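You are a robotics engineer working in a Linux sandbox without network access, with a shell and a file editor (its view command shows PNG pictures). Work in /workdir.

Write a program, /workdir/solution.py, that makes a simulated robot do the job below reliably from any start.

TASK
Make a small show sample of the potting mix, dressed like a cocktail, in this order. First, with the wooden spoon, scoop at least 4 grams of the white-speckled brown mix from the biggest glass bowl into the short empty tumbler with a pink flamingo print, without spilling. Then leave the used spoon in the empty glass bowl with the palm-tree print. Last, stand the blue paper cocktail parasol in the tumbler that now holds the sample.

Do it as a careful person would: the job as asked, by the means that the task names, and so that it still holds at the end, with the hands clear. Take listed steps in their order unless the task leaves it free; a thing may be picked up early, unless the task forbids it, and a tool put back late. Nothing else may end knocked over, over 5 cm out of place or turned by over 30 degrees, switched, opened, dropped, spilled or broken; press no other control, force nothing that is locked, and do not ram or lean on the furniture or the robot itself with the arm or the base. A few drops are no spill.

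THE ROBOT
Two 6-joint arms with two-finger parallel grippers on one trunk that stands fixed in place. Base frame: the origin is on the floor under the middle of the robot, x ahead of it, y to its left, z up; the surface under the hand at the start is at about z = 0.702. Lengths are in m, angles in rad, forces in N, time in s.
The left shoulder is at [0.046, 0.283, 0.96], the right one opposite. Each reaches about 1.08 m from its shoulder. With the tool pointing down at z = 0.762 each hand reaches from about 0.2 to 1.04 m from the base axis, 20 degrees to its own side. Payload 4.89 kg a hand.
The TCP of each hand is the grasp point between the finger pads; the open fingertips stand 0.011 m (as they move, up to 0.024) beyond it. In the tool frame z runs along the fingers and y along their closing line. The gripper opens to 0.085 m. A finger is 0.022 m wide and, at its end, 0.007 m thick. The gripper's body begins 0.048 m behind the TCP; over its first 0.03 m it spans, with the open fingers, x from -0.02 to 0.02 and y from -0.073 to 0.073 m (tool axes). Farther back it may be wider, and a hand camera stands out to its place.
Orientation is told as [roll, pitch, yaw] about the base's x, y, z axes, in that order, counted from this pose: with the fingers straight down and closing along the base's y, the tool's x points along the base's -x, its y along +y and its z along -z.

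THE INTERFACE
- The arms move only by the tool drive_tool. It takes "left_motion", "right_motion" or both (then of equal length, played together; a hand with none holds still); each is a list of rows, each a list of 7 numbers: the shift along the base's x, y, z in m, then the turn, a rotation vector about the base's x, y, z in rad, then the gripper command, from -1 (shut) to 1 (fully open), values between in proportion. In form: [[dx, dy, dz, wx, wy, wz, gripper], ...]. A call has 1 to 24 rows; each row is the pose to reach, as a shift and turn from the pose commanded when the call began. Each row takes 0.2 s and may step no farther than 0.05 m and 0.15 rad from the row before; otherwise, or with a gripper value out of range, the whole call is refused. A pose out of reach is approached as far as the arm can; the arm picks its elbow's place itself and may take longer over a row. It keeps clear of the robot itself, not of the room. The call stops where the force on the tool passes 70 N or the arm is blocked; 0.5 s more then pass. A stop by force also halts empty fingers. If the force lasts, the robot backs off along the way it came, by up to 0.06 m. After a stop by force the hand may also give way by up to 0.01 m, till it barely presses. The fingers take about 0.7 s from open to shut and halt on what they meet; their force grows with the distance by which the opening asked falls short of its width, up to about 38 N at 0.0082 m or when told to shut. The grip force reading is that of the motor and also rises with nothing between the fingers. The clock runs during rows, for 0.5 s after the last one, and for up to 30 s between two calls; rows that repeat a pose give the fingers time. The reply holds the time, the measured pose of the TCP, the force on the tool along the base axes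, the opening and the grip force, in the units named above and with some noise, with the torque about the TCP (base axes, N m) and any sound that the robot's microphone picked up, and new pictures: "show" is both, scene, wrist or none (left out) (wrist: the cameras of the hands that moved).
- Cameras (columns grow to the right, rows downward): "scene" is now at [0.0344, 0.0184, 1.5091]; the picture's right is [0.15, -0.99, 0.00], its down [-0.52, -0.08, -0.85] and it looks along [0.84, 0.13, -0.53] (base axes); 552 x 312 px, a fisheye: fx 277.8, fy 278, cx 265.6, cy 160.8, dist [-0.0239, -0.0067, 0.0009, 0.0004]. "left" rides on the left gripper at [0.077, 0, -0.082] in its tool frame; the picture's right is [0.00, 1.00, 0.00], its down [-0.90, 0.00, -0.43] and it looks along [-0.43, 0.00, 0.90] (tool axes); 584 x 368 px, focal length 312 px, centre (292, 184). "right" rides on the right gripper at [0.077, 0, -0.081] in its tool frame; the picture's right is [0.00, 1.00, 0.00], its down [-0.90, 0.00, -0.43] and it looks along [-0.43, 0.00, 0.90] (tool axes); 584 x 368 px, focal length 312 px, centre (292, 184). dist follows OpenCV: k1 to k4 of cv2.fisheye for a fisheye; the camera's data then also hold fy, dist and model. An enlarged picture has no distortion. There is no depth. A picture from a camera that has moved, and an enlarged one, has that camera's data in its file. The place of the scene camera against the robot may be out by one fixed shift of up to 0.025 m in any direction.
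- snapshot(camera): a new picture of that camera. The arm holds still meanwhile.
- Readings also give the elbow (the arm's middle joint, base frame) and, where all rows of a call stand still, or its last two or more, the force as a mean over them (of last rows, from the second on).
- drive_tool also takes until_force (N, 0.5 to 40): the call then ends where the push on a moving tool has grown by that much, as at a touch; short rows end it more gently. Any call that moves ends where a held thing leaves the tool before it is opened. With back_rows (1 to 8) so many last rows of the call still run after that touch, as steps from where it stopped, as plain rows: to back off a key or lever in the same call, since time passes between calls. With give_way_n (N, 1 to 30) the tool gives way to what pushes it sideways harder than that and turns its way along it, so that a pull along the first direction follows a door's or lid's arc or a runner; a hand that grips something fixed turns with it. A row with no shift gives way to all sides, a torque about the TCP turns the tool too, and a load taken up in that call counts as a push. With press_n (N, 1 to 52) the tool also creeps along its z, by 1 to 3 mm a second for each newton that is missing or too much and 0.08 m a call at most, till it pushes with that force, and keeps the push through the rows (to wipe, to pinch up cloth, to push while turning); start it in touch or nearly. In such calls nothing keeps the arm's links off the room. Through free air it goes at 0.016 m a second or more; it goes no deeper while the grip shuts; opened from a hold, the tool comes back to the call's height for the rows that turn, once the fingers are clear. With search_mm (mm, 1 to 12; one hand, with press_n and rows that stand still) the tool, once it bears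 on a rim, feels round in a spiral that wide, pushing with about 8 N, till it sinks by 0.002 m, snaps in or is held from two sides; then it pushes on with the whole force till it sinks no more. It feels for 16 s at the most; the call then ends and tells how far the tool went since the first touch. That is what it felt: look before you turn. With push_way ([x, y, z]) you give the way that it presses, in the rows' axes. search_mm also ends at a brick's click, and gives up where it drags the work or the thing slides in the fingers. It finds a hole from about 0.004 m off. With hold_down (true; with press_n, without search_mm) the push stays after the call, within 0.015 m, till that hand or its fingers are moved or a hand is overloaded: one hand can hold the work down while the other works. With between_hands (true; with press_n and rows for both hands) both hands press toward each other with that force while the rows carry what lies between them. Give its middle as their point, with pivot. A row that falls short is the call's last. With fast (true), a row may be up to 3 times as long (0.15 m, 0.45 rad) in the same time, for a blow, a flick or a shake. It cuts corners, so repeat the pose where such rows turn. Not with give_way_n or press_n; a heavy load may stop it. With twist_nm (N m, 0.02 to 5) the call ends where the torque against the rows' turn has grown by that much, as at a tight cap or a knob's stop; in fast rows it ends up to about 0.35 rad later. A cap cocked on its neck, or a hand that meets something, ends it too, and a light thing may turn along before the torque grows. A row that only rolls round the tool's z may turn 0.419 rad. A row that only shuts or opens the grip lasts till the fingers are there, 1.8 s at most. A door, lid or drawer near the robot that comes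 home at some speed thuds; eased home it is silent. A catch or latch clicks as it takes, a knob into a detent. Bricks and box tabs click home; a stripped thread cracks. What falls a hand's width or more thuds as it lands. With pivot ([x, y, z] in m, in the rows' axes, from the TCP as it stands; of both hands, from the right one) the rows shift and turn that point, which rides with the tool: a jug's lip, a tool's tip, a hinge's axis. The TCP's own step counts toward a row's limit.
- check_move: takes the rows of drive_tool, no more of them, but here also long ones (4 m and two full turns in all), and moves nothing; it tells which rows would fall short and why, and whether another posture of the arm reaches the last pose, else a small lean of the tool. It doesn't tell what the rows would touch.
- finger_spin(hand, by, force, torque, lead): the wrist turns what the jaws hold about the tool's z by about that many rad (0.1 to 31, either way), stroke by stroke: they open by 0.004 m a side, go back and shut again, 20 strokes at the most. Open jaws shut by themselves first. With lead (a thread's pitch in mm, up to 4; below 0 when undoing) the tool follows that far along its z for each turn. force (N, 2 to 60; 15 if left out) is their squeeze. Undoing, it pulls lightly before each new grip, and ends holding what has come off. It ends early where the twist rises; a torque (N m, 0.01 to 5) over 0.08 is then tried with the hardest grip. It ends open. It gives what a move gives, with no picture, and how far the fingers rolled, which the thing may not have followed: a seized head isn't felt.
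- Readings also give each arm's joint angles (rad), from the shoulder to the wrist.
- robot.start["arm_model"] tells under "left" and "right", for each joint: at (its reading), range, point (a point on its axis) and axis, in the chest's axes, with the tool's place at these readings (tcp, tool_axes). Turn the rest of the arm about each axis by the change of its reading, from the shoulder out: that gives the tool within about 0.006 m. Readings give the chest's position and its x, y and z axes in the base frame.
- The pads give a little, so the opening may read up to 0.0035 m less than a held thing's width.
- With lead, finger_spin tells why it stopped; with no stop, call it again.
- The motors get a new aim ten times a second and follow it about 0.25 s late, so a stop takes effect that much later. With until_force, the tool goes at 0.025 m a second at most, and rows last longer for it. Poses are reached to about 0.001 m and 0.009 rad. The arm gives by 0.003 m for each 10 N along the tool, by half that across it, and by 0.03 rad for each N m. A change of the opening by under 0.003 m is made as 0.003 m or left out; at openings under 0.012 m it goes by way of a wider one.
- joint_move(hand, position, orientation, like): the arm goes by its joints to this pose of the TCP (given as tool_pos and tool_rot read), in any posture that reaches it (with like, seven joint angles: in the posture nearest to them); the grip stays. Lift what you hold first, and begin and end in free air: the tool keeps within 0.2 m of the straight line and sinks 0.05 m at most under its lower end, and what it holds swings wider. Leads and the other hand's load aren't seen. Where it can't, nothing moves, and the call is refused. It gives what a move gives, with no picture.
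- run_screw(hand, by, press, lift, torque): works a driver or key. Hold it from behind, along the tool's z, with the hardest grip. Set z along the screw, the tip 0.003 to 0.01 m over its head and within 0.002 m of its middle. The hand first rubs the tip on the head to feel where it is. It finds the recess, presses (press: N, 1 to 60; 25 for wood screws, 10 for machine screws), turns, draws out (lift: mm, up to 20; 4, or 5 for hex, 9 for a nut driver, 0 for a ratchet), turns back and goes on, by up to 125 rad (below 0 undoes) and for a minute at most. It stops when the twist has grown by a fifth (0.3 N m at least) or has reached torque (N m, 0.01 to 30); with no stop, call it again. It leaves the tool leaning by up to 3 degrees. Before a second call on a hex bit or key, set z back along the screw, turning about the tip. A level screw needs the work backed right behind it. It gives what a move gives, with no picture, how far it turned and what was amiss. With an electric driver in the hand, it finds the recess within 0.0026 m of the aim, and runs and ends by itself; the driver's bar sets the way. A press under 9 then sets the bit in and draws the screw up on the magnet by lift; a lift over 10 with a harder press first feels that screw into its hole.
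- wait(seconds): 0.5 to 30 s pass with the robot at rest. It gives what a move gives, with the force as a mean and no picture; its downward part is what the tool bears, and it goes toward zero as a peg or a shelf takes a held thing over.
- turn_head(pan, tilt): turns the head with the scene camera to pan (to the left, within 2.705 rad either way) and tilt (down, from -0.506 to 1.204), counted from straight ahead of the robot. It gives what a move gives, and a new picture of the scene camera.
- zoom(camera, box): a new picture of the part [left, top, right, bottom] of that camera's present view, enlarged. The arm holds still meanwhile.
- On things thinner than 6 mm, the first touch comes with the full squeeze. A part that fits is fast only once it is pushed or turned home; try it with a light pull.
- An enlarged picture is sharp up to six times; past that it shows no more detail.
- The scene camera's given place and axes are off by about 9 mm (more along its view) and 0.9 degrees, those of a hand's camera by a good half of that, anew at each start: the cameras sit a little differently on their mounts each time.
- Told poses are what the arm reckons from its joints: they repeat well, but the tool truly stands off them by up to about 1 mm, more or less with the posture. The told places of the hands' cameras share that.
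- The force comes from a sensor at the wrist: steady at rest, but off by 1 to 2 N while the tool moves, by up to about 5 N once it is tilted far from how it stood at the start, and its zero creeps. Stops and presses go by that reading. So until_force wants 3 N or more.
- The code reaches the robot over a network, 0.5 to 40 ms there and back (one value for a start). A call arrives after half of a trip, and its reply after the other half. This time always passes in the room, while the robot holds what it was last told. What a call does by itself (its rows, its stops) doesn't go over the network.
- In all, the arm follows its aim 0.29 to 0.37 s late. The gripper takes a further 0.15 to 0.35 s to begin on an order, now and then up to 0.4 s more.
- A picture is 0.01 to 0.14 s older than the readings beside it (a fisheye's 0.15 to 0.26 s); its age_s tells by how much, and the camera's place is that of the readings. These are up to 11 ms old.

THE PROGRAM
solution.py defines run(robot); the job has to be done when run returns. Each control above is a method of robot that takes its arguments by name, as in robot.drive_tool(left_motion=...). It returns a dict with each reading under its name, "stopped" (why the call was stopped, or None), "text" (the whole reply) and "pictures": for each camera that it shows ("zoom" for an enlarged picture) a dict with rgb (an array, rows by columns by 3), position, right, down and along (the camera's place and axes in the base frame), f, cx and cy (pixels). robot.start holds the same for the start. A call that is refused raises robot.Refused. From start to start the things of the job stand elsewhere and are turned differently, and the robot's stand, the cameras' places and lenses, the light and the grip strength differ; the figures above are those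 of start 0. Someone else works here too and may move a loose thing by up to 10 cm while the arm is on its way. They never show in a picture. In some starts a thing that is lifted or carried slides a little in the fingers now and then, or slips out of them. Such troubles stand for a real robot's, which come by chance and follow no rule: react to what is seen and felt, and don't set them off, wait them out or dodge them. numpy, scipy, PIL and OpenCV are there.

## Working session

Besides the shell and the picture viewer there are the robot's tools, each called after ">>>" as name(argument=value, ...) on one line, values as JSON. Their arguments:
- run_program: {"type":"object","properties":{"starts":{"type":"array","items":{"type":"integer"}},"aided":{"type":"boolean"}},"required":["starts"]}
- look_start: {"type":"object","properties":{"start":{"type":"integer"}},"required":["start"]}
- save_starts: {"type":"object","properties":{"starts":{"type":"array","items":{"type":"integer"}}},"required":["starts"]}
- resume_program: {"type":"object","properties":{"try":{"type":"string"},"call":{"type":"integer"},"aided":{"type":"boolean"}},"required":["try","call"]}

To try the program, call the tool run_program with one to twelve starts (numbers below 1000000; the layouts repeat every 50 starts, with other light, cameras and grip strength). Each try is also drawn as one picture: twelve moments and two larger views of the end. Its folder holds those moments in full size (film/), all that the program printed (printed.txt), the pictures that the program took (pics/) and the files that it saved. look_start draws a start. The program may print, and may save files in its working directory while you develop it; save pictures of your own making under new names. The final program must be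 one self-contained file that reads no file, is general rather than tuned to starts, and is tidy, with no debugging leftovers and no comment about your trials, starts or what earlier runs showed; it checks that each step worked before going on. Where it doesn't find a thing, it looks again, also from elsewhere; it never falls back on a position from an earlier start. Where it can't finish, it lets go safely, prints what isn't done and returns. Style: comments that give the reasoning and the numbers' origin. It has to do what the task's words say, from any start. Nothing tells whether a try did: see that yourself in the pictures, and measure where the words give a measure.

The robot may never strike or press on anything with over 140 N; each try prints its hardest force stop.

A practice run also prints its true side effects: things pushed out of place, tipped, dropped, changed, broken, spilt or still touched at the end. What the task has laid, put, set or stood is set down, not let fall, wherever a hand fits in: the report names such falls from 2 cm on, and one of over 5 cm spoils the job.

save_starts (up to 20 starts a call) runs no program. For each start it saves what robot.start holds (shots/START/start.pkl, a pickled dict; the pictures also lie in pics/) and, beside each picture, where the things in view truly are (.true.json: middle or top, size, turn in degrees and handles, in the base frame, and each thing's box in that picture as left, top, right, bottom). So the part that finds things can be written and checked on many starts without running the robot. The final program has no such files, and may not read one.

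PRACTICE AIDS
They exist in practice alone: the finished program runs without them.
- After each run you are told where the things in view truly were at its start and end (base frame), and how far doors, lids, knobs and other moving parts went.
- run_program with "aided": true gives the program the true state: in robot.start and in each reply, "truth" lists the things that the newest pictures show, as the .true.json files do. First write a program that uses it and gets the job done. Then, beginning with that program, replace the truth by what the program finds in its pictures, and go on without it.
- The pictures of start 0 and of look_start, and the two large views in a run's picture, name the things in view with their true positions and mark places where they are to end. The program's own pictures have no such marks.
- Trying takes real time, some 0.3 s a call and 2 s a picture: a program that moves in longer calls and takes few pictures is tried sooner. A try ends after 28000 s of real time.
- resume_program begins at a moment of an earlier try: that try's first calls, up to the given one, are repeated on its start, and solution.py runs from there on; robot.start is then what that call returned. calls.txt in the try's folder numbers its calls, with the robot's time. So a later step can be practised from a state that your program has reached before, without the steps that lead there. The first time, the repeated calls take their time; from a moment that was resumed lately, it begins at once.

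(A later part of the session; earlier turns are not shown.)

View /workdir/view/a.png

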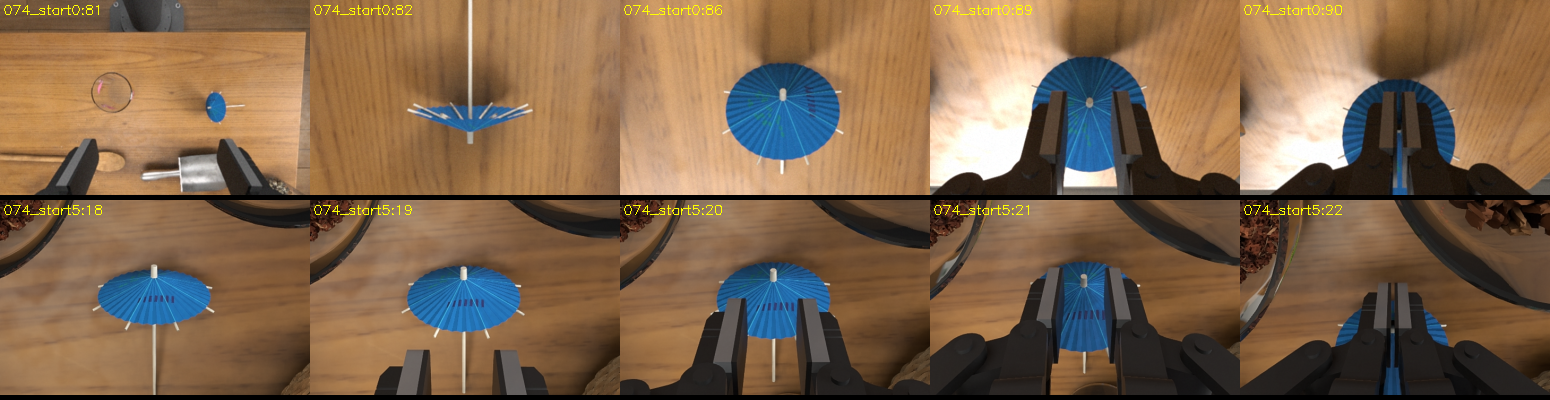

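```bash
cd /workdir && ls && cat mk.sh && wc -l src/*.py && cat src/e_job.py
```

```text
base.py
ed.py
ex1.py
ex10.py
ex10h.py
ex11.py
ex12.py
ex13.py
ex14.py
ex2.py
ex3.py
ex4.py
ex5.py
ex6.py
ex7.py
ex8.py
ex8h.py
ex9.py
exp_drop.py
exp_drop2.py
exp_drop3.py
exp_drop4.py
exp_fin.py
exp_h.py
exp_knob.py
exp_knob2.py
exp_lie.py
exp_nat.py
exp_nat2.py
exp_par.py
exp_par2.py
exp_rec.py
final_v1.py
final_v2.py
fl.py
kin.py
lib.py
loads.py
mk.sh
mont.py
pics
rep.py
runs
shots
sm.py
solution.py
src
src_bak1
src_bak2
src_bak3
src_bak4
src_bak5
src_bak6
src_bak7
src_bak8
start0
t.py
t10.py
t11.py
t12.py
t13.py
t14.py
t15.py
t16.py
t17.py
t18.py
t19.py
t2.py
t20.py
t21.py
t22.py
t23.py
t24.py
t25.py
t26.py
t27.py
t28.py
t29.py
t3.py
t30.pkl
t30.py
t31.py
t32.py
t33.py
t34.py
t4.py
t5.py
t6.py
t7.py
t8.py
t9.py
tab.py
tail_survey.txt
view
#!/bin/sh
# ./mk.sh  -> dev build ; ./mk.sh final -> final build
if [ "$1" = final ]; then cat src/[a-y]_*.py > solution.py; else cat src/*_*.py > solution.py; fi
python3 -c "import ast;ast.parse(open('solution.py').read())" && wc -l solution.py
  152 src/a_head.py
  164 src/b_view.py
  292 src/c_things.py
  263 src/d_robot.py
  607 src/e_job.py
   80 src/z_dev.py
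 1558 total
# ---------------------------------------------------------------- the job

# A fit's quality is the share of the outline that shows. Clutter and wood grain
# reach about 0.25; things in plain view give 0.45 and more.
LIKELY, SURE = 0.25, 0.36

# A grain weighs a third of a gram or more, so 12 make the 4 g. The count of
# them errs low by about a fifth, which is the margin.
ENOUGH = 12

# The working hold has the handle right across the pads and just clear of the
# hand camera. The fingers then fit inside the big bowl. The last one has them
# outside it; it gives the mix more leverage, but reaches 0.1 farther.
WORKING_HOLDS = [spoon_hold(back, deg(lean), 0.008)
                 for back, lean in ((0.14, 36), (0.135, 36), (0.13, 36), (0.22, 44))]
# The parasol's holds come in ranks, the surest first. Its knob is under 0.005 long,
# so the fingers have to come right up to the paper: from the top while it stands.
STANDING_HOLDS = [[parasol_hold(APEX - 0.0005, 0)]]
# A fallen one is taken across the knob, or else by the stick: deeply, or less so where a
# glass or the table is close. Their leans keep the fingers off the paper.
FALLEN_HOLDS = [[side_hold(deg(78), 0.008)], [side_hold(deg(-78), 0.008), side_hold(deg(50), 0.003)]] + [
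    [parasol_hold(height - STICK_TIP, deg(lean), depth)
     for lean in (-115, -100, -85, -70, 70, 85, 100, 115, 130) if abs(lean) > 90 or height < 0.04]
    for height, depth in ((0.035, 0.012), (0.047, 0.007), (0.025, 0.007), (0.06, 0.007), (0.012, 0.005))]

# Ways of the spoon's tip, as (ahead of the glass's middle, height, pitch in
# degrees, and perhaps roll).
# The scoop dives in steeply, pushes on with the handle just over the rim, and
# levels out as it rises. Rocking it then sheds what would fall off on the way.
OVER_MIX = [(0.04, BIG.rim + 0.07, 5), (0.01, MIX + 0.06, 32)]
SCOOP = [(-0.003, MIX + 0.030, 40), (-0.003, MIX + 0.010, 40), (0.024, MIX - 0.022, 38),
         (0.048, MIX - 0.029, 32), (0.066, MIX - 0.020, 25), (0.072, MIX + 0.005, 17),
         (0.062, MIX + 0.035, 7), (0.050, MIX + 0.065, 0)]
SHED = [(0.05, MIX + 0.065, 3, 15), (0.05, MIX + 0.065, 3, -15), (0.05, MIX + 0.065, 0), (0.03, MIX + 0.10, -3)]
# The load lies from 0.04 behind the tip to 0.01 beyond it. The pour starts with
# that over the opening, and dips the tip in as it tilts, so nothing can roll
# off outside. The grains cling up to about 60 degrees.
OVER_TUMBLER = [(r, TUMBLER.rim + z, p) for r, z, p in ((-0.02, 0.07, -3), (0.015, 0.03, 1))]
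POUR = [(r, TUMBLER.rim + z, p) for r, z, p in (
    (0.015, 0.019, 6), (0.015, 0.0, 20), (0.014, -0.010, 30), (0.012, -0.018, 40), (0.009, -0.024, 50),
    (0.005, -0.028, 60), (0.001, -0.030, 70), (-0.004, -0.032, 82))]
OUT_OF_TUMBLER = [(r, TUMBLER.rim + z, p) for r, z, p in ((-0.006, 0.02, 80), (0.02, 0.07, 20))]
# The pour heaps the mix up toward 120 degrees; these sides of the floor stay bare.
BARE_SIDES = deg([-150, 30, -60])
# In a bowl it is let go with the head and the handle a few mm over their rests.
RESTS = {BIG: (0.055, MIX - 0.003, 20), EMPTY: (0.050, FLOOR + 0.002, 32)}


def tries(count, trouble):
    """Count off attempts, and give up when none is left."""
    yield from range(count)
    raise GiveUp(trouble)


class Job:
    def __init__(self, robot):
        self.left, self.right = Arm(robot, "left"), Arm(robot, "right")
        self.head = Head(robot)
        self.places = {}     # the middle of each glass's rim, as last seen
        self.spoon = None    # its pose when it last rested
        self.bad_grips = []  # places of the gripper that gave no hold

    # ------------------------------------------------------------ finding

    def overviews(self):
        """Views of the table with their middles: from the head, and for as long
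        as the caller goes on asking, from the hands."""
        for spots in ([(0.45, -0.05), (0.80, -0.02)], [(0.55, -0.35), (0.55, 0.30)]):
            self.left.park()
            self.right.park()
            yield from [(self.head.look(at(spot, 0.75), 0.3), spot) for spot in spots]
        for spot in itertools.product((0.35, 0.6, 0.85), (-0.3, -0.05, 0.2)):
            arm = self.left if spot[1] > 0 else self.right
            if arm.face(at(spot, 0.75)):
                view = arm.look()
                arm.park()
                yield view, spot

    def find_glassware(self):
        """Pick the three glasses out, and measure each from close by."""
        places = {}
        for view, spot in self.overviews():
            for glass in (TUMBLER, EMPTY, BIG):
                for place, quality in [] if glass in places else find_rims(view, glass, spot, 0.3):
                    if quality > LIKELY and is_described(view, glass, place) and self.right.face(place):
                        place, quality = find_rims(self.right.look(), glass, place, 0.12)[0]
                        if quality > SURE:
                            places[glass] = place
                            break
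            if len(places) == 3:
                return places
        raise GiveUp("not found: " + ", ".join(g.name for g in (TUMBLER, EMPTY, BIG) if g not in places))

    def survey(self):
        self.left.calibrate()
        self.right.calibrate()
        # The cameras only disagree if something was moved between their looks.
        for _ in tries(3, "the cameras don't agree on where the glassware is"):
            self.places = self.find_glassware()
            self.right.park()
            if self.head.match(self.places):
                return

    def track(self, glass, view):
        """Update a glass's place. Gives how far it has moved; None if unseen."""
        old = self.places[glass]
        new, quality = fit_rim(view, glass, old)
        if quality > LIKELY and apart(new, old) < 0.004:
            return 0.0
        new, quality = find_rims(view, glass, old, 0.12)[0]
        if quality < SURE:
            return None
        self.places[glass] = new
        return apart(new, old)

    def track_near(self, point, view):
        """Update the places of the glasses by a point. Gives whether any has moved."""
        return any([self.track(glass, view) for glass, place in self.places.items()
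                    if apart(place, point) < glass.radius + 0.2])

    def glass_stands(self, glass, arm, view=None):
        """Whether a glass is seen where it was, by the head or else by a hand."""
        moved = self.track(glass, view or self.head.look(self.places[glass], glass.radius + 0.13))
        if moved is None:
            moved = self.track(glass, arm.look())
        return moved is not None and moved < 0.004

    def glassware_near(self, place, view):
        """The task's glasses and any small bowls, as (glass, middle)."""
        small = [(SMALL, middle) for middle, quality in find_rims(view, SMALL, place, 0.25) if quality > SURE]
        return [*self.places.items(), *small]

    def bowl_with(self, pose):
        """The bowl that a spoon at this pose leans in, if any."""
        head = spoon_point(pose, SPOON_HEAD[0])
        return next((glass for glass in (BIG, EMPTY) if apart(head, self.places[glass]) < glass.radius - 0.02
                     and head[2] < glass.rim and pose[4] > deg(8)), None)

    def spoon_guesses(self):
        """Rough poses of the spoon: where it was left, then wherever it shows."""
        if self.spoon is not None:
            yield self.spoon
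        for view, spot in self.overviews():
            fits = find_spoons(view, spot, 0.3, FLAT)[:2]
            for glass, postures in POSTURES.items():
                for posture in postures if view.shows(self.places[glass]) else []:
                    fits += find_spoons(view, self.places[glass], glass.radius, posture)[:1]
            yield from (pose for pose, quality in sorted(fits, key=lambda fit: -fit[1]) if quality > LIKELY)

    def find_spoon(self):
        """Measure the resting spoon from two sides. Gives those views."""
        def credit(fit):
            """In the empty bowl it is wood on wood with no shadow beside it, and
            shows faintly. So a fit right where it was left needs less proof."""
            stayed = self.spoon is not None and apart(spoon_point(fit[0]), spoon_point(self.spoon)) < 0.02
            return fit[1] + 0.08 * stayed

        for guess in self.spoon_guesses():
            if not self.right.face(spoon_point(guess)):
                continue
            views = [self.right.look()]
            fit = max(fit_spoon(views, guess), *find_spoons(views[0], guess, 0.15, posture_of(guess)), key=credit)
            # A step across the handle shows how high each part of it is.
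            across = level(fit[0][3] + np.pi / 2)
            if credit(fit) > LIKELY and self.right.step(-0.1 * across * np.sign(across @ (1, 1, 0))):
                views.append(self.right.look())
                fit = measure_spoon(views, fit[0])
                # Clutter seldom fits in both views, so a little less will do.
                if credit(fit) > SURE - 0.05:
                    self.spoon = fit[0]
                    self.track_near(spoon_point(self.spoon), views[0])
                    return views
        raise GiveUp("the spoon is nowhere to be seen")

    # ------------------------------------------------------------ the spoon

    def setbacks(self, points):
        """How often a gripper at about these points has come to nothing."""
        return sum(np.linalg.norm(points.mean(0) - bad) < 0.02 for bad in self.bad_grips)

    def close_in(self, arm, stages, all_still, pace=0.9, touch=None):
        """Go through stages with a look at each. If something has been moved meanwhile,
        or is felt on the way, back out to the first of them and give False."""
        way_back = []
        for stage in stages:
            free = arm.move(stage, pace=pace, touch=touch) if way_back else arm.travel(stage, pace=pace)
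            if not (free and all_still()):
                if way_back:
                    arm.move(*way_back, pace=pace)
                return False
            way_back.insert(0, stage)
        return True

    def spoon_lies_still(self):
        """Whether the resting spoon and the glassware by it are where they were. The
        gripper may hide them, so only what is plainly seen elsewhere has moved."""
        view = self.head.look(spoon_point(self.spoon), 0.28)
        if self.track_near(self.right.pose, view):
            return False

        def shift(pose):
            return apart(spoon_point(pose, SPOON_HEAD[0]), spoon_point(self.spoon, SPOON_HEAD[0]))

        pose, quality = fit_spoon([view], self.spoon)
        if quality < LIKELY or shift(pose) > 0.012:
            pose, quality = find_spoons(view, self.spoon, 0.15, posture_of(self.spoon))[0]
        return quality < SURE or shift(pose) < 0.012

    def way_out(self, glassware):
        """The shift that draws the lying spoon from under a bowl's flare; lifted
        straight up, it would shove the bowl."""
        shift = np.zeros(3)
        for glass, middle in [] if self.bowl_with(self.spoon) else glassware:
            nearest = min(spoon_rim(self.spoon) - middle, key=lambda offset: np.hypot(*offset[:2]))
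            under = glass.radius + 0.003 - np.hypot(*nearest[:2])
            if 0 < under < glass.radius - glass.floor and nearest[2] < -0.04:
                shift += under * unit(at(nearest, 0))
        return shift

    def carrying_holds(self, glassware, views):
        """Holds on the resting spoon that leave the gripper room, the best first.
        Behind 0.21 the fingers stay outside a bowl that the spoon is laid in."""
        rated, way_out = [], self.way_out(glassware)
        for back, lean in itertools.product(np.arange(0.10, 0.261, 0.01), deg(np.arange(-20, 31, 10))):
            # As deep a hold as the table allows.
            sunk = TABLE - gripper_at(compose(self.spoon, spoon_hold(back, lean, 0.010)))[:, 2].min()
            hold = spoon_hold(back, lean, 0.010 + max(0, sunk) / np.cos(self.spoon[4] - lean))
            points = gripper_at(compose(self.spoon, hold))
            # Leaning fingers get only a corner on a lying handle, and that holds it
            # badly far from its balance point at 0.12.
            weakness = abs(lean) * (0.5 + 10 * abs(back - 0.12) * (sunk > 0))
            cost = (crowding(points, glassware, views) + 50 * max(0, 0.002 - clearance(points + way_out, glassware))
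                    + weakness + 3 * abs(back - 0.22) + 0.4 * (back < 0.205) + self.setbacks(points))
            if cost < np.inf:
                rated.append((cost, hold))
        rated.sort(key=lambda pair: pair[0])
        return [hold for cost, hold in rated if cost < rated[0][0] + 0.7]

    def working_holds(self):
        """Working holds that the spoon allows as it rests."""
        return [hold for hold in WORKING_HOLDS if self.bowl_with(self.spoon) is BIG
                and clearance(gripper_at(compose(self.spoon, hold)), self.places.items()) > 0.003]

    def first_in_reach(self, holds, *poses):
        """The first hold in which the arm reaches over the spoon and, with 0.015 to
        spare, brings it to these poses."""
        poses = [raised(self.spoon, 0.14), *(pose + pose_of(0.015 * level(pose[3])) for pose in poses)]
        return next((h for h in holds if all(self.right.reaches(compose(p, h)) for p in poses)), None)

    def grip_spoon(self, hold):
        """Gives whether the spoon is in the hand."""
        arm = self.right
        grip = compose(self.spoon, hold)
        arm.width = AJAR
        # Down among the glassware by short steps, so that the hand can still draw
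        # back from a glass that is on the move.
        if not self.close_in(arm, [raised(grip, up) for up in np.linspace(0.14, 0.03, 5)], self.spoon_lies_still):
            return False
        # Over the table the fingertips feel for it, then rise by what they gain
< truncated lines 366-409 >
...hold(self, view):
        """Allow for how the spoon now sits in the hand. Partly hidden by the gripper,
        it gives a quality of 0.16 or more, while a chance fit is mostly under 0.1."""
        hold, quality = fit_hold(view, self.right.pose, self.right.hold)
        if quality > 0.12:
            self.right.hold = hold

    def glass_and_hold(self, glass):
        """Look at a glass and the held spoon. Gives whether the glass stands where it did."""
        view = self.head.look((self.places[glass] + self.right.pose[:3]) / 2, 0.22)
        # Once the spoon dips, the gripper hides its head.
        if self.right.place[4] < deg(10):
            self.check_hold(view)
        return self.glass_stands(glass, self.right, view)

    def tip_way(self, glass, way, swing=0.0):
        """Spoon poses along a way, in an upright plane through a glass's middle,
        or swung aside from that about the near rim."""
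        x, y, _ = self.places[glass] - self.right.shoulder
        # The far bowls are best reached along the line from the shoulder. By the
        # near tumbler the arm clears its trunk with the spoon pointing left and back.
        heading = deg(120) if glass is TUMBLER else np.arctan2(y, x) + deg(5)
        near = self.places[glass] - glass.radius * level(heading)
        heading += swing
        return [pose_of(at(near, z) + (glass.radius + ahead) * level(heading), heading, *deg(angles))
                for ahead, z, *angles in way]

    def bring_spoon(self, glass, way, pace, swing=0.0):
        """Bring the held spoon to a glass by stages, following it if it is moved."""
        for _ in tries(6, f"the {glass.name} doesn't stay in sight and in place"):
            if self.close_in(self.right, self.tip_way(glass, way, swing), lambda: self.glass_and_hold(glass), pace):
                return

    def lay_spoon(self, glass):
        """Set the held spoon down with its head in a bowl and its handle on the rim."""
        arm = self.right
        ahead, height, pitch = RESTS[glass]
        self.bring_spoon(glass, [(ahead - 0.01, glass.rim + 0.07, 5), (ahead, glass.rim + 0.012, pitch)], pace=0.7)
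        # Fingers that would meet the rim keep the handle higher.
        rests = self.tip_way(glass, [(ahead, height, pitch + more) for more in range(0, 20, 2)])
        free = (r for r in rests if clearance(gripper_at(compose(r, arm.hold)), self.places.items()) > 0.003)
        self.spoon = arm.put(next(free, rests[-1]))

    def take_spoon_to_work(self):
        """Only fingertips can take a spoon off the table, and in them it would
        pivot. So it is first laid in the big bowl, where its handle stands free."""
        for _ in tries(8, "no hold on the spoon"):
            views = self.find_spoon()
            hold = self.first_in_reach(self.working_holds(), *self.tip_way(BIG, SCOOP[:3]))
            if hold is None:
                self.carry_spoon(views, BIG)
            elif self.grip_spoon(hold):
                return

    def scoop(self, swing):
        self.bring_spoon(BIG, OVER_MIX, 0.6, swing)
        self.right.move(*self.tip_way(BIG, SCOOP, swing), pace=0.3, touch=10)
        self.right.move(*self.tip_way(BIG, SHED, swing), pace=0.6)

    def pour(self):
        self.bring_spoon(TUMBLER, OVER_TUMBLER, pace=0.9)
        self.right.move(*self.tip_way(TUMBLER, POUR), pace=0.35)
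        self.right.move(*self.tip_way(TUMBLER, OUT_OF_TUMBLER), pace=0.7)

    def grains_in_tumbler(self):
        for _ in tries(3, "the tumbler is out of sight"):
            if self.left.face(self.places[TUMBLER]) and self.glass_stands(TUMBLER, self.left):
                view = self.left.look(self.places[TUMBLER], 0.05)
                self.places[TUMBLER], _ = fit_rim(view, TUMBLER, self.places[TUMBLER])
                self.left.park()
                return count_grains(view, self.places[TUMBLER])

    def fill_tumbler(self):
        for count in tries(6, "too little mix has reached the tumbler"):
            try:
                self.take_spoon_to_work()
                # If the bowl is moved out of this hold's reach, the next round takes another.
                with suppress(OutOfReach):
                    # A scoop leaves a furrow, so further ones go to either side of it.
                    self.scoop(swing=deg((0, 12, -12)[count % 3]))
                    self.pour()
                self.lay_spoon(BIG)
            except Slipped:
                self.spoon = None
                self.right.park()
            if self.grains_in_tumbler() >= ENOUGH:
                return

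    def leave_spoon(self):
        for _ in tries(8, "the spoon doesn't come to rest in the empty bowl"):
            views = self.find_spoon()
            if self.bowl_with(self.spoon) is EMPTY:
                self.right.park()
                return
            try:
                self.carry_spoon(views, EMPTY)
            except Slipped:
                self.spoon = None

    # ------------------------------------------------------------ the parasol

    def measure_parasol(self, place):
        """Its pose from two close views, or None if it isn't there. Where the paper
        shows edge-on or shaded, the fit fails, and further sides are tried."""
        arm = self.left
        if not arm.face(place):
            return None
        views = [arm.look(place, 0.12)]
        place = guess_canopy(views[0])
        for shift in [] if place is None else [(-0.03, -0.12, 0), (0, 0.24, 0), (0.1, -0.12, 0)]:
            if arm.step(shift):
                view = arm.look(place, 0.065)
                pose, miss = min((measure_canopy([other, view], place) for other in views), key=lambda fit: fit[1])
                if miss < 0.001:
                    # No part of it can lie below the table.
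                    lowest = turn_of(pose).apply([*PAPER, -STICK_TIP * UP])[:, 2].min()
                    return raised(pose, max(0, TABLE - pose[2] - lowest))
                views.append(view)
        return None

    def find_parasol(self, *last_seen):
        for place in itertools.chain(last_seen, (guess_canopy(view) for view, _ in self.overviews())):
            pose = None if place is None else self.measure_parasol(place)
            if pose is not None:
                return pose
        raise GiveUp("the parasol is nowhere to be seen")

    def easiest(self, poses, ranks, view):
        """Of these poses of the parasol and ranks of holds, turned any way about its stick,
        the best pair in reach: with the hand upright, ahead, on its own side, and its way
        in clear of the things in view. Gives None twice if there is none."""
        arm = self.left
        glassware = self.glassware_near(poses[0], view) if poses else []

        def cost(pose, hold):
            hand = compose(pose, hold)
            points = gripper_at(hand)
            wrist, forearm = arm.wrist_joints(hand)
            # The forearm, 0.06 in radius, has to pass over the tumblers. The wrist's
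            # turn ends near the headings that point back at its shoulder.
            if (points[:, 2].min() < TABLE + 0.001 or forearm[2] < TUMBLER.rim + 0.06
                    or not deg(-150) < hand[3] < deg(120)):
                return np.inf
            way_in = [points + back * axes_of(hand)[:, 2] for back in (0, 0.06, 0.12)]
            return (2 * tilt_of(hand) + 0.2 * abs(hand[3]) + 2 * apart(wrist, arm.rest)
                    + sum(crowding(stage, glassware, [view]) for stage in way_in) + 3 * self.setbacks(points))

        def in_reach(pose, hold):
            """Both from above and along the fingers."""
            hand = compose(pose, hold)
            return all(arm.reaches(*arm.route(near), hand)
                       for near in (carrying(hand, hold), compose(hand, pose_of(0.11 * UP))))

        turned = [(rank, compose(pose_of(heading=turn), hold))
                  for rank, holds in enumerate(ranks) for hold in holds for turn in deg(range(0, 360, 15))]
        rated = sorted(((cost(pose, hold) + 0.5 * rank, pose, hold) for pose in poses for rank, hold in turned),
                       key=lambda entry: entry[0])
        return next((pair for total, *pair in rated[:40] if total < np.inf and in_reach(*pair)), (None, None))

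    def take_parasol(self, pose, slack):
        """Gives the hand's hold on it, or None if it wasn't caught. On the knob, the
        fingers have to come within slack of the paper's peak."""
        arm, views = self.left, []
        stands = tilt_of(pose) < deg(45)
        _, hold = self.easiest([pose], STANDING_HOLDS if stands else FALLEN_HOLDS, arm.look())
        if hold is None:
            return None

        def still():
            """The looks on the way in also measure it anew, and better. The fingers
            may hide much of a fallen one."""
            nonlocal pose
            view = arm.look(pose[:3], 0.055)
            seen, miss = fit_canopy([view], [pose])
            if miss > 0.001:
                return not stands
            if np.linalg.norm(seen[:3] - pose[:3]) > (0.006 if views else 0.015):
                return False
            views.append(view)
            pose, _ = fit_canopy(views, [seen])
            return True

        def short_of_grip(by):
            return compose(compose(pose, hold), pose_of(by * UP))

        def shallow():
            seen, miss = fit_canopy([arm.look(pose[:3], 0.055)], [pose])
            meant = compose(arm.pose, inverse(hold))
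            return miss < 0.001 and hold[2] > 0 and compose(inverse(seen), meant)[2] > slack

        arm.width = 0.02
        try:
            # A fallen one may lie by tall things, so the hand feels its way down to it.
            stages = (0.11, 0.06, 0.02) if stands else (0.2, 0.11, 0.06, 0.02)
            if not self.close_in(arm, map(short_of_grip, stages), still, touch=None if stands else 4):
                if not stands:
                    self.bad_grips.append(gripper_at(short_of_grip(0)).mean(0))
                return None
            arm.move(short_of_grip(0), touch=3)
        except OutOfReach:
            return None
        if not arm.take(pose_of(), KNOB) or shallow():
            arm.fingers(0.02)
            arm.move(short_of_grip(0.11))
            return None
        way = [compose(p, hold) for p in drawing_out(pose)] if stands else [short_of_grip(0.05)]
        arm.move(*way, carrying(way[-1], hold), pace=0.6)
        arm.cruise = TABLE
        return hold

    def lay_parasol(self, hold):
        """Lay it on its side on bare table, where it can be taken by the surest hold.
        About 0.42 ahead, the hand has room to lean either way."""
        arm = self.left
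        middle = at((0.42, self.places[TUMBLER][1] + 0.2), TABLE)
        view = self.head.look(middle, 0.2)

        def cost(spot):
            return crowding(spot + disc(0.08), self.places.items(), [view]) + apart(spot, middle)

        for spot in sorted(middle + square(0.06, 0.03).reshape(-1, 3), key=cost)[:8]:
            # Its ribs touch the table, and its tip is 0.01 over it.
            poses = [pose_of(spot + 0.032 * UP, heading, deg(75)) for heading in deg([90, 120, -90, -120])]
            pose, turned = self.easiest(poses, [[hold]], view)
            if pose is not None:
                arm.travel(carrying(compose(pose, turned), turned))
                arm.put(compose(pose, turned))
                return pose
        raise GiveUp("no room to lay the parasol down")

    def set_parasol(self, hold, side):
        """Gives where it was set, or None if the hold doesn't allow that. So little mix
        can't hold it up, and let go in the middle it would swing far over. So its tip
        is set near the wall, and its stick against the rim."""
        arm = self.left

        def upright(tip_height):
            return pose_of(at(self.places[TUMBLER], tip_height + STICK_TIP))

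        def leaning():
            tip = at(self.places[TUMBLER], FLOOR + 0.001) + 0.020 * level(side)
            return compose(pose_of(tip, 0, deg(7) * np.cos(side), -deg(7) * np.sin(side)), pose_of(STICK_TIP * UP))

        _, hold = self.easiest([leaning()], [[hold]], self.head.look(self.places[TUMBLER], 0.25))
        if hold is None:
            return None
        for _ in tries(6, "the tumbler doesn't stay in sight and in place"):
            over = compose(upright(TUMBLER.rim + 0.012), hold)
            if self.close_in(arm, [carrying(over, hold), over], lambda: self.glass_stands(TUMBLER, arm)):
                break
        arm.move(compose(upright(FLOOR + 0.035), hold))
        arm.put(compose(leaning(), hold))
        return leaning()

    def in_tumbler(self, pose):
        tip = compose(pose, pose_of(-STICK_TIP * UP))
        self.glass_stands(TUMBLER, self.left)
        return apart(tip, self.places[TUMBLER]) < TUMBLER.radius + 0.005 and tip[2] < TUMBLER.rim - 0.03

    def stand_parasol(self):
        pose, settings = self.find_parasol(), 0
        for count in tries(14, "the parasol doesn't come to stand in the tumbler"):
            set_at = None
            with suppress(Slipped):
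                # A look is good to 0.0005; if no hold is deep enough, less will have to do.
                hold = self.take_parasol(pose, slack=0.001 + 0.0001 * count)
                if hold is not None:
                    set_at = self.set_parasol(hold, BARE_SIDES[settings % 3])
                    pose = self.lay_parasol(hold) if set_at is None else set_at
            pose = self.find_parasol(pose[:3])
            settings += set_at is not None
            # If it has slid along the rim into a deep lean, another side is tried.
            if set_at is not None and self.in_tumbler(pose) and (tilt_of(pose) < deg(20) or settings >= 3):
                self.left.park()
                return

    def let_go(self):
        """Put back whatever a hand still holds, or failing that set it straight
        down, and draw the hands clear."""
        for arm in (self.right, self.left):
            troubles = suppress(GiveUp, Slipped, arm.robot.Refused)
            with troubles:
                if arm.taken_at is not None:
                    arm.put_back()
            with troubles:
                if arm.taken_at is not None:
                    arm.put(raised(arm.place, TABLE - arm.place[2]))
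            with troubles:
                arm.park()


def run(robot):
    job = Job(robot)
    steps = [("find the glassware", job.survey),
             ("scoop the sample into the tumbler", job.fill_tumbler),
             ("leave the spoon in the empty bowl", job.leave_spoon),
             ("stand the parasol in the tumbler", job.stand_parasol)]
    for count, (_, step) in enumerate(steps):
        try:
            step()
        except (GiveUp, robot.Refused) as trouble:
            print(f"Stopped: {trouble}. Not done:", "; ".join(name for name, _ in steps[count:]))
            job.let_go()
            return
    print("Done.")
```

```bash
cd /workdir && cat src/a_head.py src/d_robot.py
```

```text
"""Scoop a sample of potting mix into the flamingo tumbler, leave the spoon in
the empty palm-tree bowl, and stand the paper parasol in the tumbler.

The right hand works the spoon and the left hand the parasol. Things are found
by fitting their outlines to pictures. A hand camera measures them first; the
head camera is then matched to those measurements and watches the work, since
things may be moved meanwhile and held things may slide or slip.

Lengths are in m and angles in rad. Sizes of things were measured in
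pictures; sizes of the gripper come from the robot's description.
"""
import itertools
from collections import namedtuple
from contextlib import suppress
from functools import cached_property

import cv2
import numpy as np
from scipy.interpolate import PchipInterpolator
from scipy.optimize import least_squares
from scipy.spatial.transform import Rotation

deg = np.radians
UP = np.array([0.0, 0.0, 1.0])
TABLE = 0.702

# Glassware: the radius of the rim's middle line, the rim's height, and the
# radius of the floor, which lies 0.009 above the table in all of them.
Glass = namedtuple("Glass", "name radius rim floor")
BIG = Glass("big bowl", 0.1120, TABLE + 0.113, 0.060)
EMPTY = Glass("empty bowl", 0.0835, TABLE + 0.081, 0.048)
SMALL = Glass("small bowl", 0.0705, TABLE + 0.073, 0.040)
TUMBLER = Glass("tumbler", 0.0350, TABLE + 0.085, 0.033)
FLOOR = TABLE + 0.009
MIX = TABLE + 0.063           # the surface of the mix in the big bowl
GRAIN = 0.011                 # a grain's diameter

SPOON_LENGTH = 0.299
SPOON_HEAD = (0.0425, 0.024)  # half axes of its oval head
NECK = 0.13                   # from the tip, enough to take in head and neck
HANDLE = 0.006                # half the handle's thickness

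CANOPY = 0.0314               # radius of the parasol's paper
KNOB = 0.004                  # thickness of the knob on top of it
APEX = 0.0113                 # the paper's peak, above the plane of its edge
STICK_TIP = 0.082             # below that plane
MIDDLE = 0.032                # likewise; no part is over 0.05 from this point

# A hand's axes: z runs up the fingers, y along their closing line, and x away
# from the camera. At zero angles they are the base's axes.
OPEN = 0.085
AJAR = 0.028                  # enough to pass over the spoon's handle
FINGERTIP = 0.024             # beyond the TCP, when nearly shut
CAMERA_AT = np.array([-0.077, 0.0, 0.082])  # give or take 0.01
CAMERA_AXES = np.array([(0, 1, 0), (0.902, 0, 0.432), (0.432, 0, -0.902)]).T


class GiveUp(Exception):
    """The job can't go on safely."""


class OutOfReach(GiveUp):
    """A move was not begun, since the arm couldn't finish it."""


class Slipped(Exception):
    """The held thing has left the fingers."""


# ---------------------------------------------------------------- geometry

# A pose is (x, y, z, heading, pitch, roll); a positive pitch dips its x axis.

def pose_of(place=(0, 0, 0), heading=0.0, pitch=0.0, roll=0.0):
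    return np.array([*place, heading, pitch, roll], float)


def turn_of(pose):
    return Rotation.from_euler("ZYX", pose[..., 3:])


def axes_of(pose):
    return turn_of(pose).as_matrix()


def compose(pose, step):
    """The pose that step, given in the axes of pose, leads to."""
    angles = (turn_of(pose) * turn_of(step)).as_euler("ZYX")
    return np.concatenate([pose[..., :3] + turn_of(pose).apply(step[..., :3]), angles], -1)


def inverse(pose):
    back = turn_of(pose).inv()
    return np.concatenate([-back.apply(pose[..., :3]), back.as_euler("ZYX")], -1)


def raised(pose, by):
    return pose + pose_of(by * UP)


def unit(v):
    v = np.asarray(v, float)
    return v / np.linalg.norm(v, axis=-1, keepdims=True)


def level(heading):
    """The horizontal unit vector with this heading."""
    return np.array([np.cos(heading), np.sin(heading), 0.0])


def at(place, height):
    return np.array([place[0], place[1], height])


def apart(a, b):
    """Distance on the table's plan."""
    return float(np.hypot(a[0] - b[0], a[1] - b[1]))


def circle(radius, count=72):
    """Points and tangents of a level circle about the origin."""
    angles = np.arange(count) * 2 * np.pi / count
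    c, s = np.cos(angles), np.sin(angles)
    return radius * np.stack([c, s, 0 * c], -1), np.stack([-s, c, 0 * c], -1)


def square(half, cell):
    """A grid of points on a level square about the origin."""
    x, y = np.meshgrid(*[np.arange(-half, half + cell / 2, cell)] * 2)
    return np.dstack([x, y, 0 * x])


def disc(radius):
    points = square(radius, radius / 50)
    return points[np.linalg.norm(points, axis=-1) < radius]


def climb(score, start, steps, halvings=3):
    """Pattern search for the best score; score takes many guesses at once."""
    best, steps = np.array(start, float), np.array(steps, float)
    moves = np.array(list(itertools.product(*[(0, -1, 1) if s else (0,) for s in steps])))
    for _ in range(halvings + 1):
        for _ in range(8):
            scores = score(best + moves * steps)
            pick = int(np.argmax(scores))
            best = best + moves[pick] * steps
            if pick == 0:
                break
        steps = steps / 2
    return best, float(scores[pick])


# ---------------------------------------------------------------- the robot

def gripper_shell():
    """Points on the gripper and on its camera's underside, in the hand's axes,
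    with the fingers open just enough for the spoon's handle."""
    heights = np.arange(0, 0.141, 0.005)
    bends = (0, 0.030, 0.046, 0.086, 0.100, 0.110)  # above the fingertips
    across = np.interp(heights, bends, (0.021, 0.023, 0.047, 0.067, 0.067, 0.038))
    along = np.interp(heights, bends, (0.011, 0.011, 0.015, 0.020, 0.020, 0.038))
    layers = [square(1, 0.2) * (x, y, 0) + (z - FINGERTIP) * UP for x, y, z in zip(along, across, heights)]
    layers.append(square(0.02, 0.004) + CAMERA_AT - 0.012 * UP)
    return np.reshape(layers, (-1, 3))


GRIPPER = gripper_shell()


def gripper_at(hand):
    return hand[:3] + turn_of(hand).apply(GRIPPER)


def clearance(points, glassware):
    """The least distance of the points from any (glass, middle); below zero,
    they meet it. Nothing gets under a bowl's flare from above, so its outside
    counts as upright, while its inside narrows by 0.3 of the depth."""
    gaps = []
    for glass, middle in glassware:
        out = np.linalg.norm(points[:, :2] - middle[:2], axis=1) - glass.radius
        above = points[:, 2] - glass.rim
        beside = np.maximum(out, 0.3 * np.minimum(above, 0) - out) - 0.002
        gaps.append(np.where((beside > 0) & (above > 0), np.hypot(beside, above), np.maximum(beside, above)))
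    return np.min(gaps)


def crowding(points, glassware, views):
    """A cost for bringing these points among the things on the table; endless if
    they meet a glass. Other things are no taller than the glassware, and a place
    is surely free of them where a camera sees bare wood behind it."""
    room = clearance(points, glassware)
    doubt = np.mean((points[:, 2] < BIG.rim) * (1 - np.max([v.has("wood", points) for v in views], 0)))
    return 7 * doubt + 100 * max(0, 0.012 - room) if room > 0.002 else np.inf


def enlarged(robot, camera, lens, offset, reach):
    """An enlarged picture of the square at offset from the lens's centre."""
    size = np.array(lens["rgb"].shape[1::-1])
    reach = min(reach, size.min() / 2)
    middle = np.clip(offset + (lens["cx"], lens["cy"]), reach, size - reach)
    box = [int(edge) for edge in (*(middle - reach), *(middle + reach))]
    return robot.zoom(camera=camera, box=box)["pictures"]["zoom"]


class Head:
    """The scene camera. It takes in the whole table without turning, so one
    correction holds for all its pictures."""

    def __init__(self, robot):
        self.robot = robot
        self.lens = robot.turn_head(pan=0.0, tilt=0.85)["pictures"]["scene"]
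        self.error = (np.eye(3), np.zeros(3))

    def picture(self, point, half):
        sight = point - self.lens["position"]
        x, y, z = (sight @ self.lens[k] for k in ("right", "down", "along"))
        # In a fisheye, the distance from the centre goes with the angle.
        offset = self.lens["f"] * np.arctan2(np.hypot(x, y), z) * unit([x, y + 1e-9])
        return enlarged(self.robot, "scene", self.lens, offset, self.lens["f"] * half / np.linalg.norm(sight))

    def look(self, point, half):
        return View(self.picture(point, half), *self.error)

    def match(self, places):
        """Correct the camera by rims whose places are known. The rims fit better
        as the correction improves, so it is repeated. Gives whether all agree."""
        pictures = [self.picture(place, glass.radius + 0.08) for glass, place in places.items()]
        eye = np.array(self.lens["position"])
        for _ in range(3):
            turn, shift = self.error
            seen = np.array([find_rims(View(picture, turn, shift), glass, place, 0.06)[0][0]
                             for picture, (glass, place) in zip(pictures, places.items())])
            self.error, agreed = head_error(eye, (seen - eye - shift) @ turn + eye, np.array([*places.values()]))
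        return agreed


class Arm:
    """One arm with its gripper and camera. Moves are given as poses of the thing
    that it holds, or of the hand while that is empty."""

    def __init__(self, robot, side):
        self.robot, self.side = robot, side
        self.lens = robot.start["pictures"][side]
        self.mount = pose_of()
        self.outward = 1 if side == "left" else -1
        self.shoulder = np.array([0.046, 0.283 * self.outward, 0.96])
        # Beside the work and out of the head camera's way.
        self.rest = pose_of((0.40, 0.45 * self.outward, 1.12))
        self.width = OPEN
        self.release()
        self.note(robot.start)

    def release(self):
        self.hold = pose_of()  # the hand's pose in the held thing's axes
        self.taken_at = None   # that thing's pose when it was taken
        self.cruise = 0.97     # the least height for travel; it clears the plant by the bowls

    @property
    def place(self):
        return compose(self.pose, inverse(self.hold))

    def wrist_joints(self, hand):
        """The two joints behind a hand, as in the arm's model: one 0.242 up the fingers,
        and the forearm's end 0.1 from it, across them in the arm's upright plane."""
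        up = axes_of(hand)[:, 2]
        wrist = hand[:3] + 0.242 * up
        return wrist, wrist + 0.1 * unit(np.cross(up, np.cross(UP, wrist - self.shoulder)))

    def note(self, reply):
        self.pose = np.r_[reply[self.side + "_tool_pos"], reply[self.side + "_tool_rot"][::-1]]
        self.gap = reply[self.side + "_opening"]

    def rows(self, poses):
        turns = (turn_of(poses) * turn_of(self.pose).inv()).as_rotvec()
        grip = np.full((len(poses), 1), 2 * self.width / OPEN - 1)
        return {self.side + "_motion": np.hstack([poses[:, :3] - self.pose[:3], turns, grip]).tolist()}

    def drive(self, poses, **options):
        """One call. Gives False if it ended at a touch that was asked for."""
        reply = self.robot.drive_tool(**self.rows(poses), **options)
        self.note(reply)
        stopped = reply["stopped"] or ""
        # Shut on nothing, the opening reads under 0.001; on the knob, 0.003.
        if self.taken_at is not None and ("left the tool" in stopped or self.gap < 0.0015):
            self.release()
            raise Slipped
        if "as much as was asked" in stopped:
            return False
        if stopped or np.linalg.norm(self.pose[:3] - poses[-1, :3]) > 0.015:
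            raise GiveUp(f"the {self.side} arm stopped short ({stopped or 'out of reach'})")
        return True

    def curve(self, waypoints):
        """The hand's smooth way through waypoints, as a function on 0 to 1."""
        knots = np.array([self.place, *waypoints])
        # The wrist can't turn through the heading that points back at its shoulder.
        ahead = -0.3 * self.outward
        knots[:, 3] = (knots[:, 3] - ahead + np.pi) % (2 * np.pi) + ahead - np.pi
        marks = np.cumsum(np.r_[0, 0.3 + np.maximum(row_sizes(knots), row_sizes(compose(knots, self.hold)))])
        way = PchipInterpolator(marks / marks[-1], knots)
        return lambda shares: compose(way(shares), self.hold)

    def reaches(self, *waypoints):
        poses = self.curve(waypoints)(np.linspace(0, 1, 25)[1:])
        return "every row is in reach" in self.robot.check_move(**self.rows(poses))["text"]

    def move(self, *waypoints, pace=0.9, touch=None):
        """Move at no more than pace times the top speed. Each call starts and ends
        gently. With touch, stop at so many N, and give False if that happened."""
        if not self.reaches(*waypoints):
            raise OutOfReach(f"a place is out of the {self.side} arm's reach")
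        way = self.curve(waypoints)
        for count in itertools.count(2):
            calls = -(-count // 24)
            eased = (1 - np.cos(np.linspace(0, np.pi, -(-count // calls) + 1)[1:])) / 2
            poses = way((np.arange(calls)[:, None] + eased).ravel() / calls)
            if row_sizes(np.vstack([self.pose, poses])).max() <= pace:
                break
        options = {"until_force": touch} if touch else {}
        return all(self.drive(part, **options) for part in np.split(poses, calls))

    def route(self, target, height=None):
        """Waypoints up, across and down. Up there, the lower pitch keeps the wrist
        nearer, which spares reach; where that cramps the arm, it goes level instead."""
        height = height or self.cruise
        ends = [p for p in (self.place, target) if p[2] < height - 0.01 and apart(self.place, target) > 0.03]
        way = [*(pose_of(at(p, height), p[3], min(p[4], target[4]), p[5]) for p in ends), target]
        return way if self.reaches(*way) else [*(pose_of(at(p, height), p[3]) for p in ends), target]

    def travel(self, target, pace=0.9):
        return self.move(*self.route(target), pace=pace)

    def fingers(self, width):
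        self.release()
        self.width = width
        self.drive(np.tile(self.pose, (4, 1)))

    def take(self, hold, thickness):
        """Shut on a thing. Gives whether it is held; if not, it opens again."""
        width = self.width
        self.fingers(0)
        # The pads give, so the opening may read up to 0.0035 short.
        if not max(0.002, thickness - 0.004) < self.gap < thickness + 0.003:
            self.fingers(width)
            return False
        self.hold = hold
        self.taken_at = self.place
        return True

    def put(self, place):
        """Set the held thing down from above, let go of it and rise."""
        self.move(place, touch=3)
        place = self.place
        self.fingers(AJAR)
        self.move(raised(self.pose, 0.1))
        return place

    def put_back(self):
        """Return the held thing, if possible high enough for it to hang loose on the way."""
        above = raised(self.taken_at, 0.1)
        high = self.route(above, height=1.07)
        self.move(*(high if self.reaches(*high) else self.route(above)), pace=0.6)
        self.put(self.taken_at)

    def park(self):
        if apart(self.pose, self.rest) > 0.01:
            self.travel(self.rest)

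    def look(self, point=None, half=None):
        """The camera's whole view, or an enlarged one around a point."""
        axes = axes_of(self.pose) @ CAMERA_AXES
        if point is None:
            picture = self.robot.snapshot(camera=self.side)["pictures"][self.side]
        else:
            local = (point - self.pose[:3] - axes_of(self.pose) @ CAMERA_AT) @ axes
            scale = self.lens["f"] / local[2]
            picture = enlarged(self.robot, self.side, self.lens, scale * local[:2], scale * half)
        return View(picture, axes @ axes_of(self.mount) @ axes.T, axes @ self.mount[:3])

    def face(self, point):
        """Bring the camera to look at a point, from a height that keeps the fingers
        over the plants: down on near things, and at a slant on far ones. Gives
        False, and stays, if that is out of reach."""
        slant = np.clip(1.3 * (point[0] - 0.4), 0, 0.8)
        distance = max(0.3, (1.08 - point[2]) / np.cos(slant))
        # The camera looks 0.45 rad off the fingers; 0.4 keeps the point clear of them.
        camera = compose(pose_of(point, pitch=-slant), pose_of(distance * UP, pitch=0.4))
        hand = compose(camera, pose_of(-CAMERA_AT))
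        if not self.reaches(*self.route(hand)):
            return False
        self.width = OPEN
        self.travel(hand)
        return True

    def step(self, shift):
        """Shift the hand for a second view, if that is in reach."""
        aside = self.pose + pose_of(shift)
        return self.reaches(aside) and self.move(aside)

    def calibrate(self):
        """Picture the open fingers against three parts of the table."""
        pictures = []
        for y, pitch in ((0.30, 0.6), (0.38, 0.8), (0.45, 0.5)):
            self.move(pose_of((0.36, y * self.outward, 1.08), pitch=pitch))
            pictures.append(self.robot.snapshot(camera=self.side)["pictures"][self.side])
        self.mount = mount_error(pictures, (pictures[-1]["position"] - self.pose[:3]) @ axes_of(self.pose))
        self.park()


def row_sizes(poses):
    """The steps between poses, as shares of a row's limits (0.05 m, 0.15 rad)."""
    return np.maximum(np.linalg.norm(np.diff(poses[:, :3], axis=0), axis=1) / 0.05,
                      (turn_of(poses[1:]) * turn_of(poses[:-1]).inv()).magnitude() / 0.15)
```

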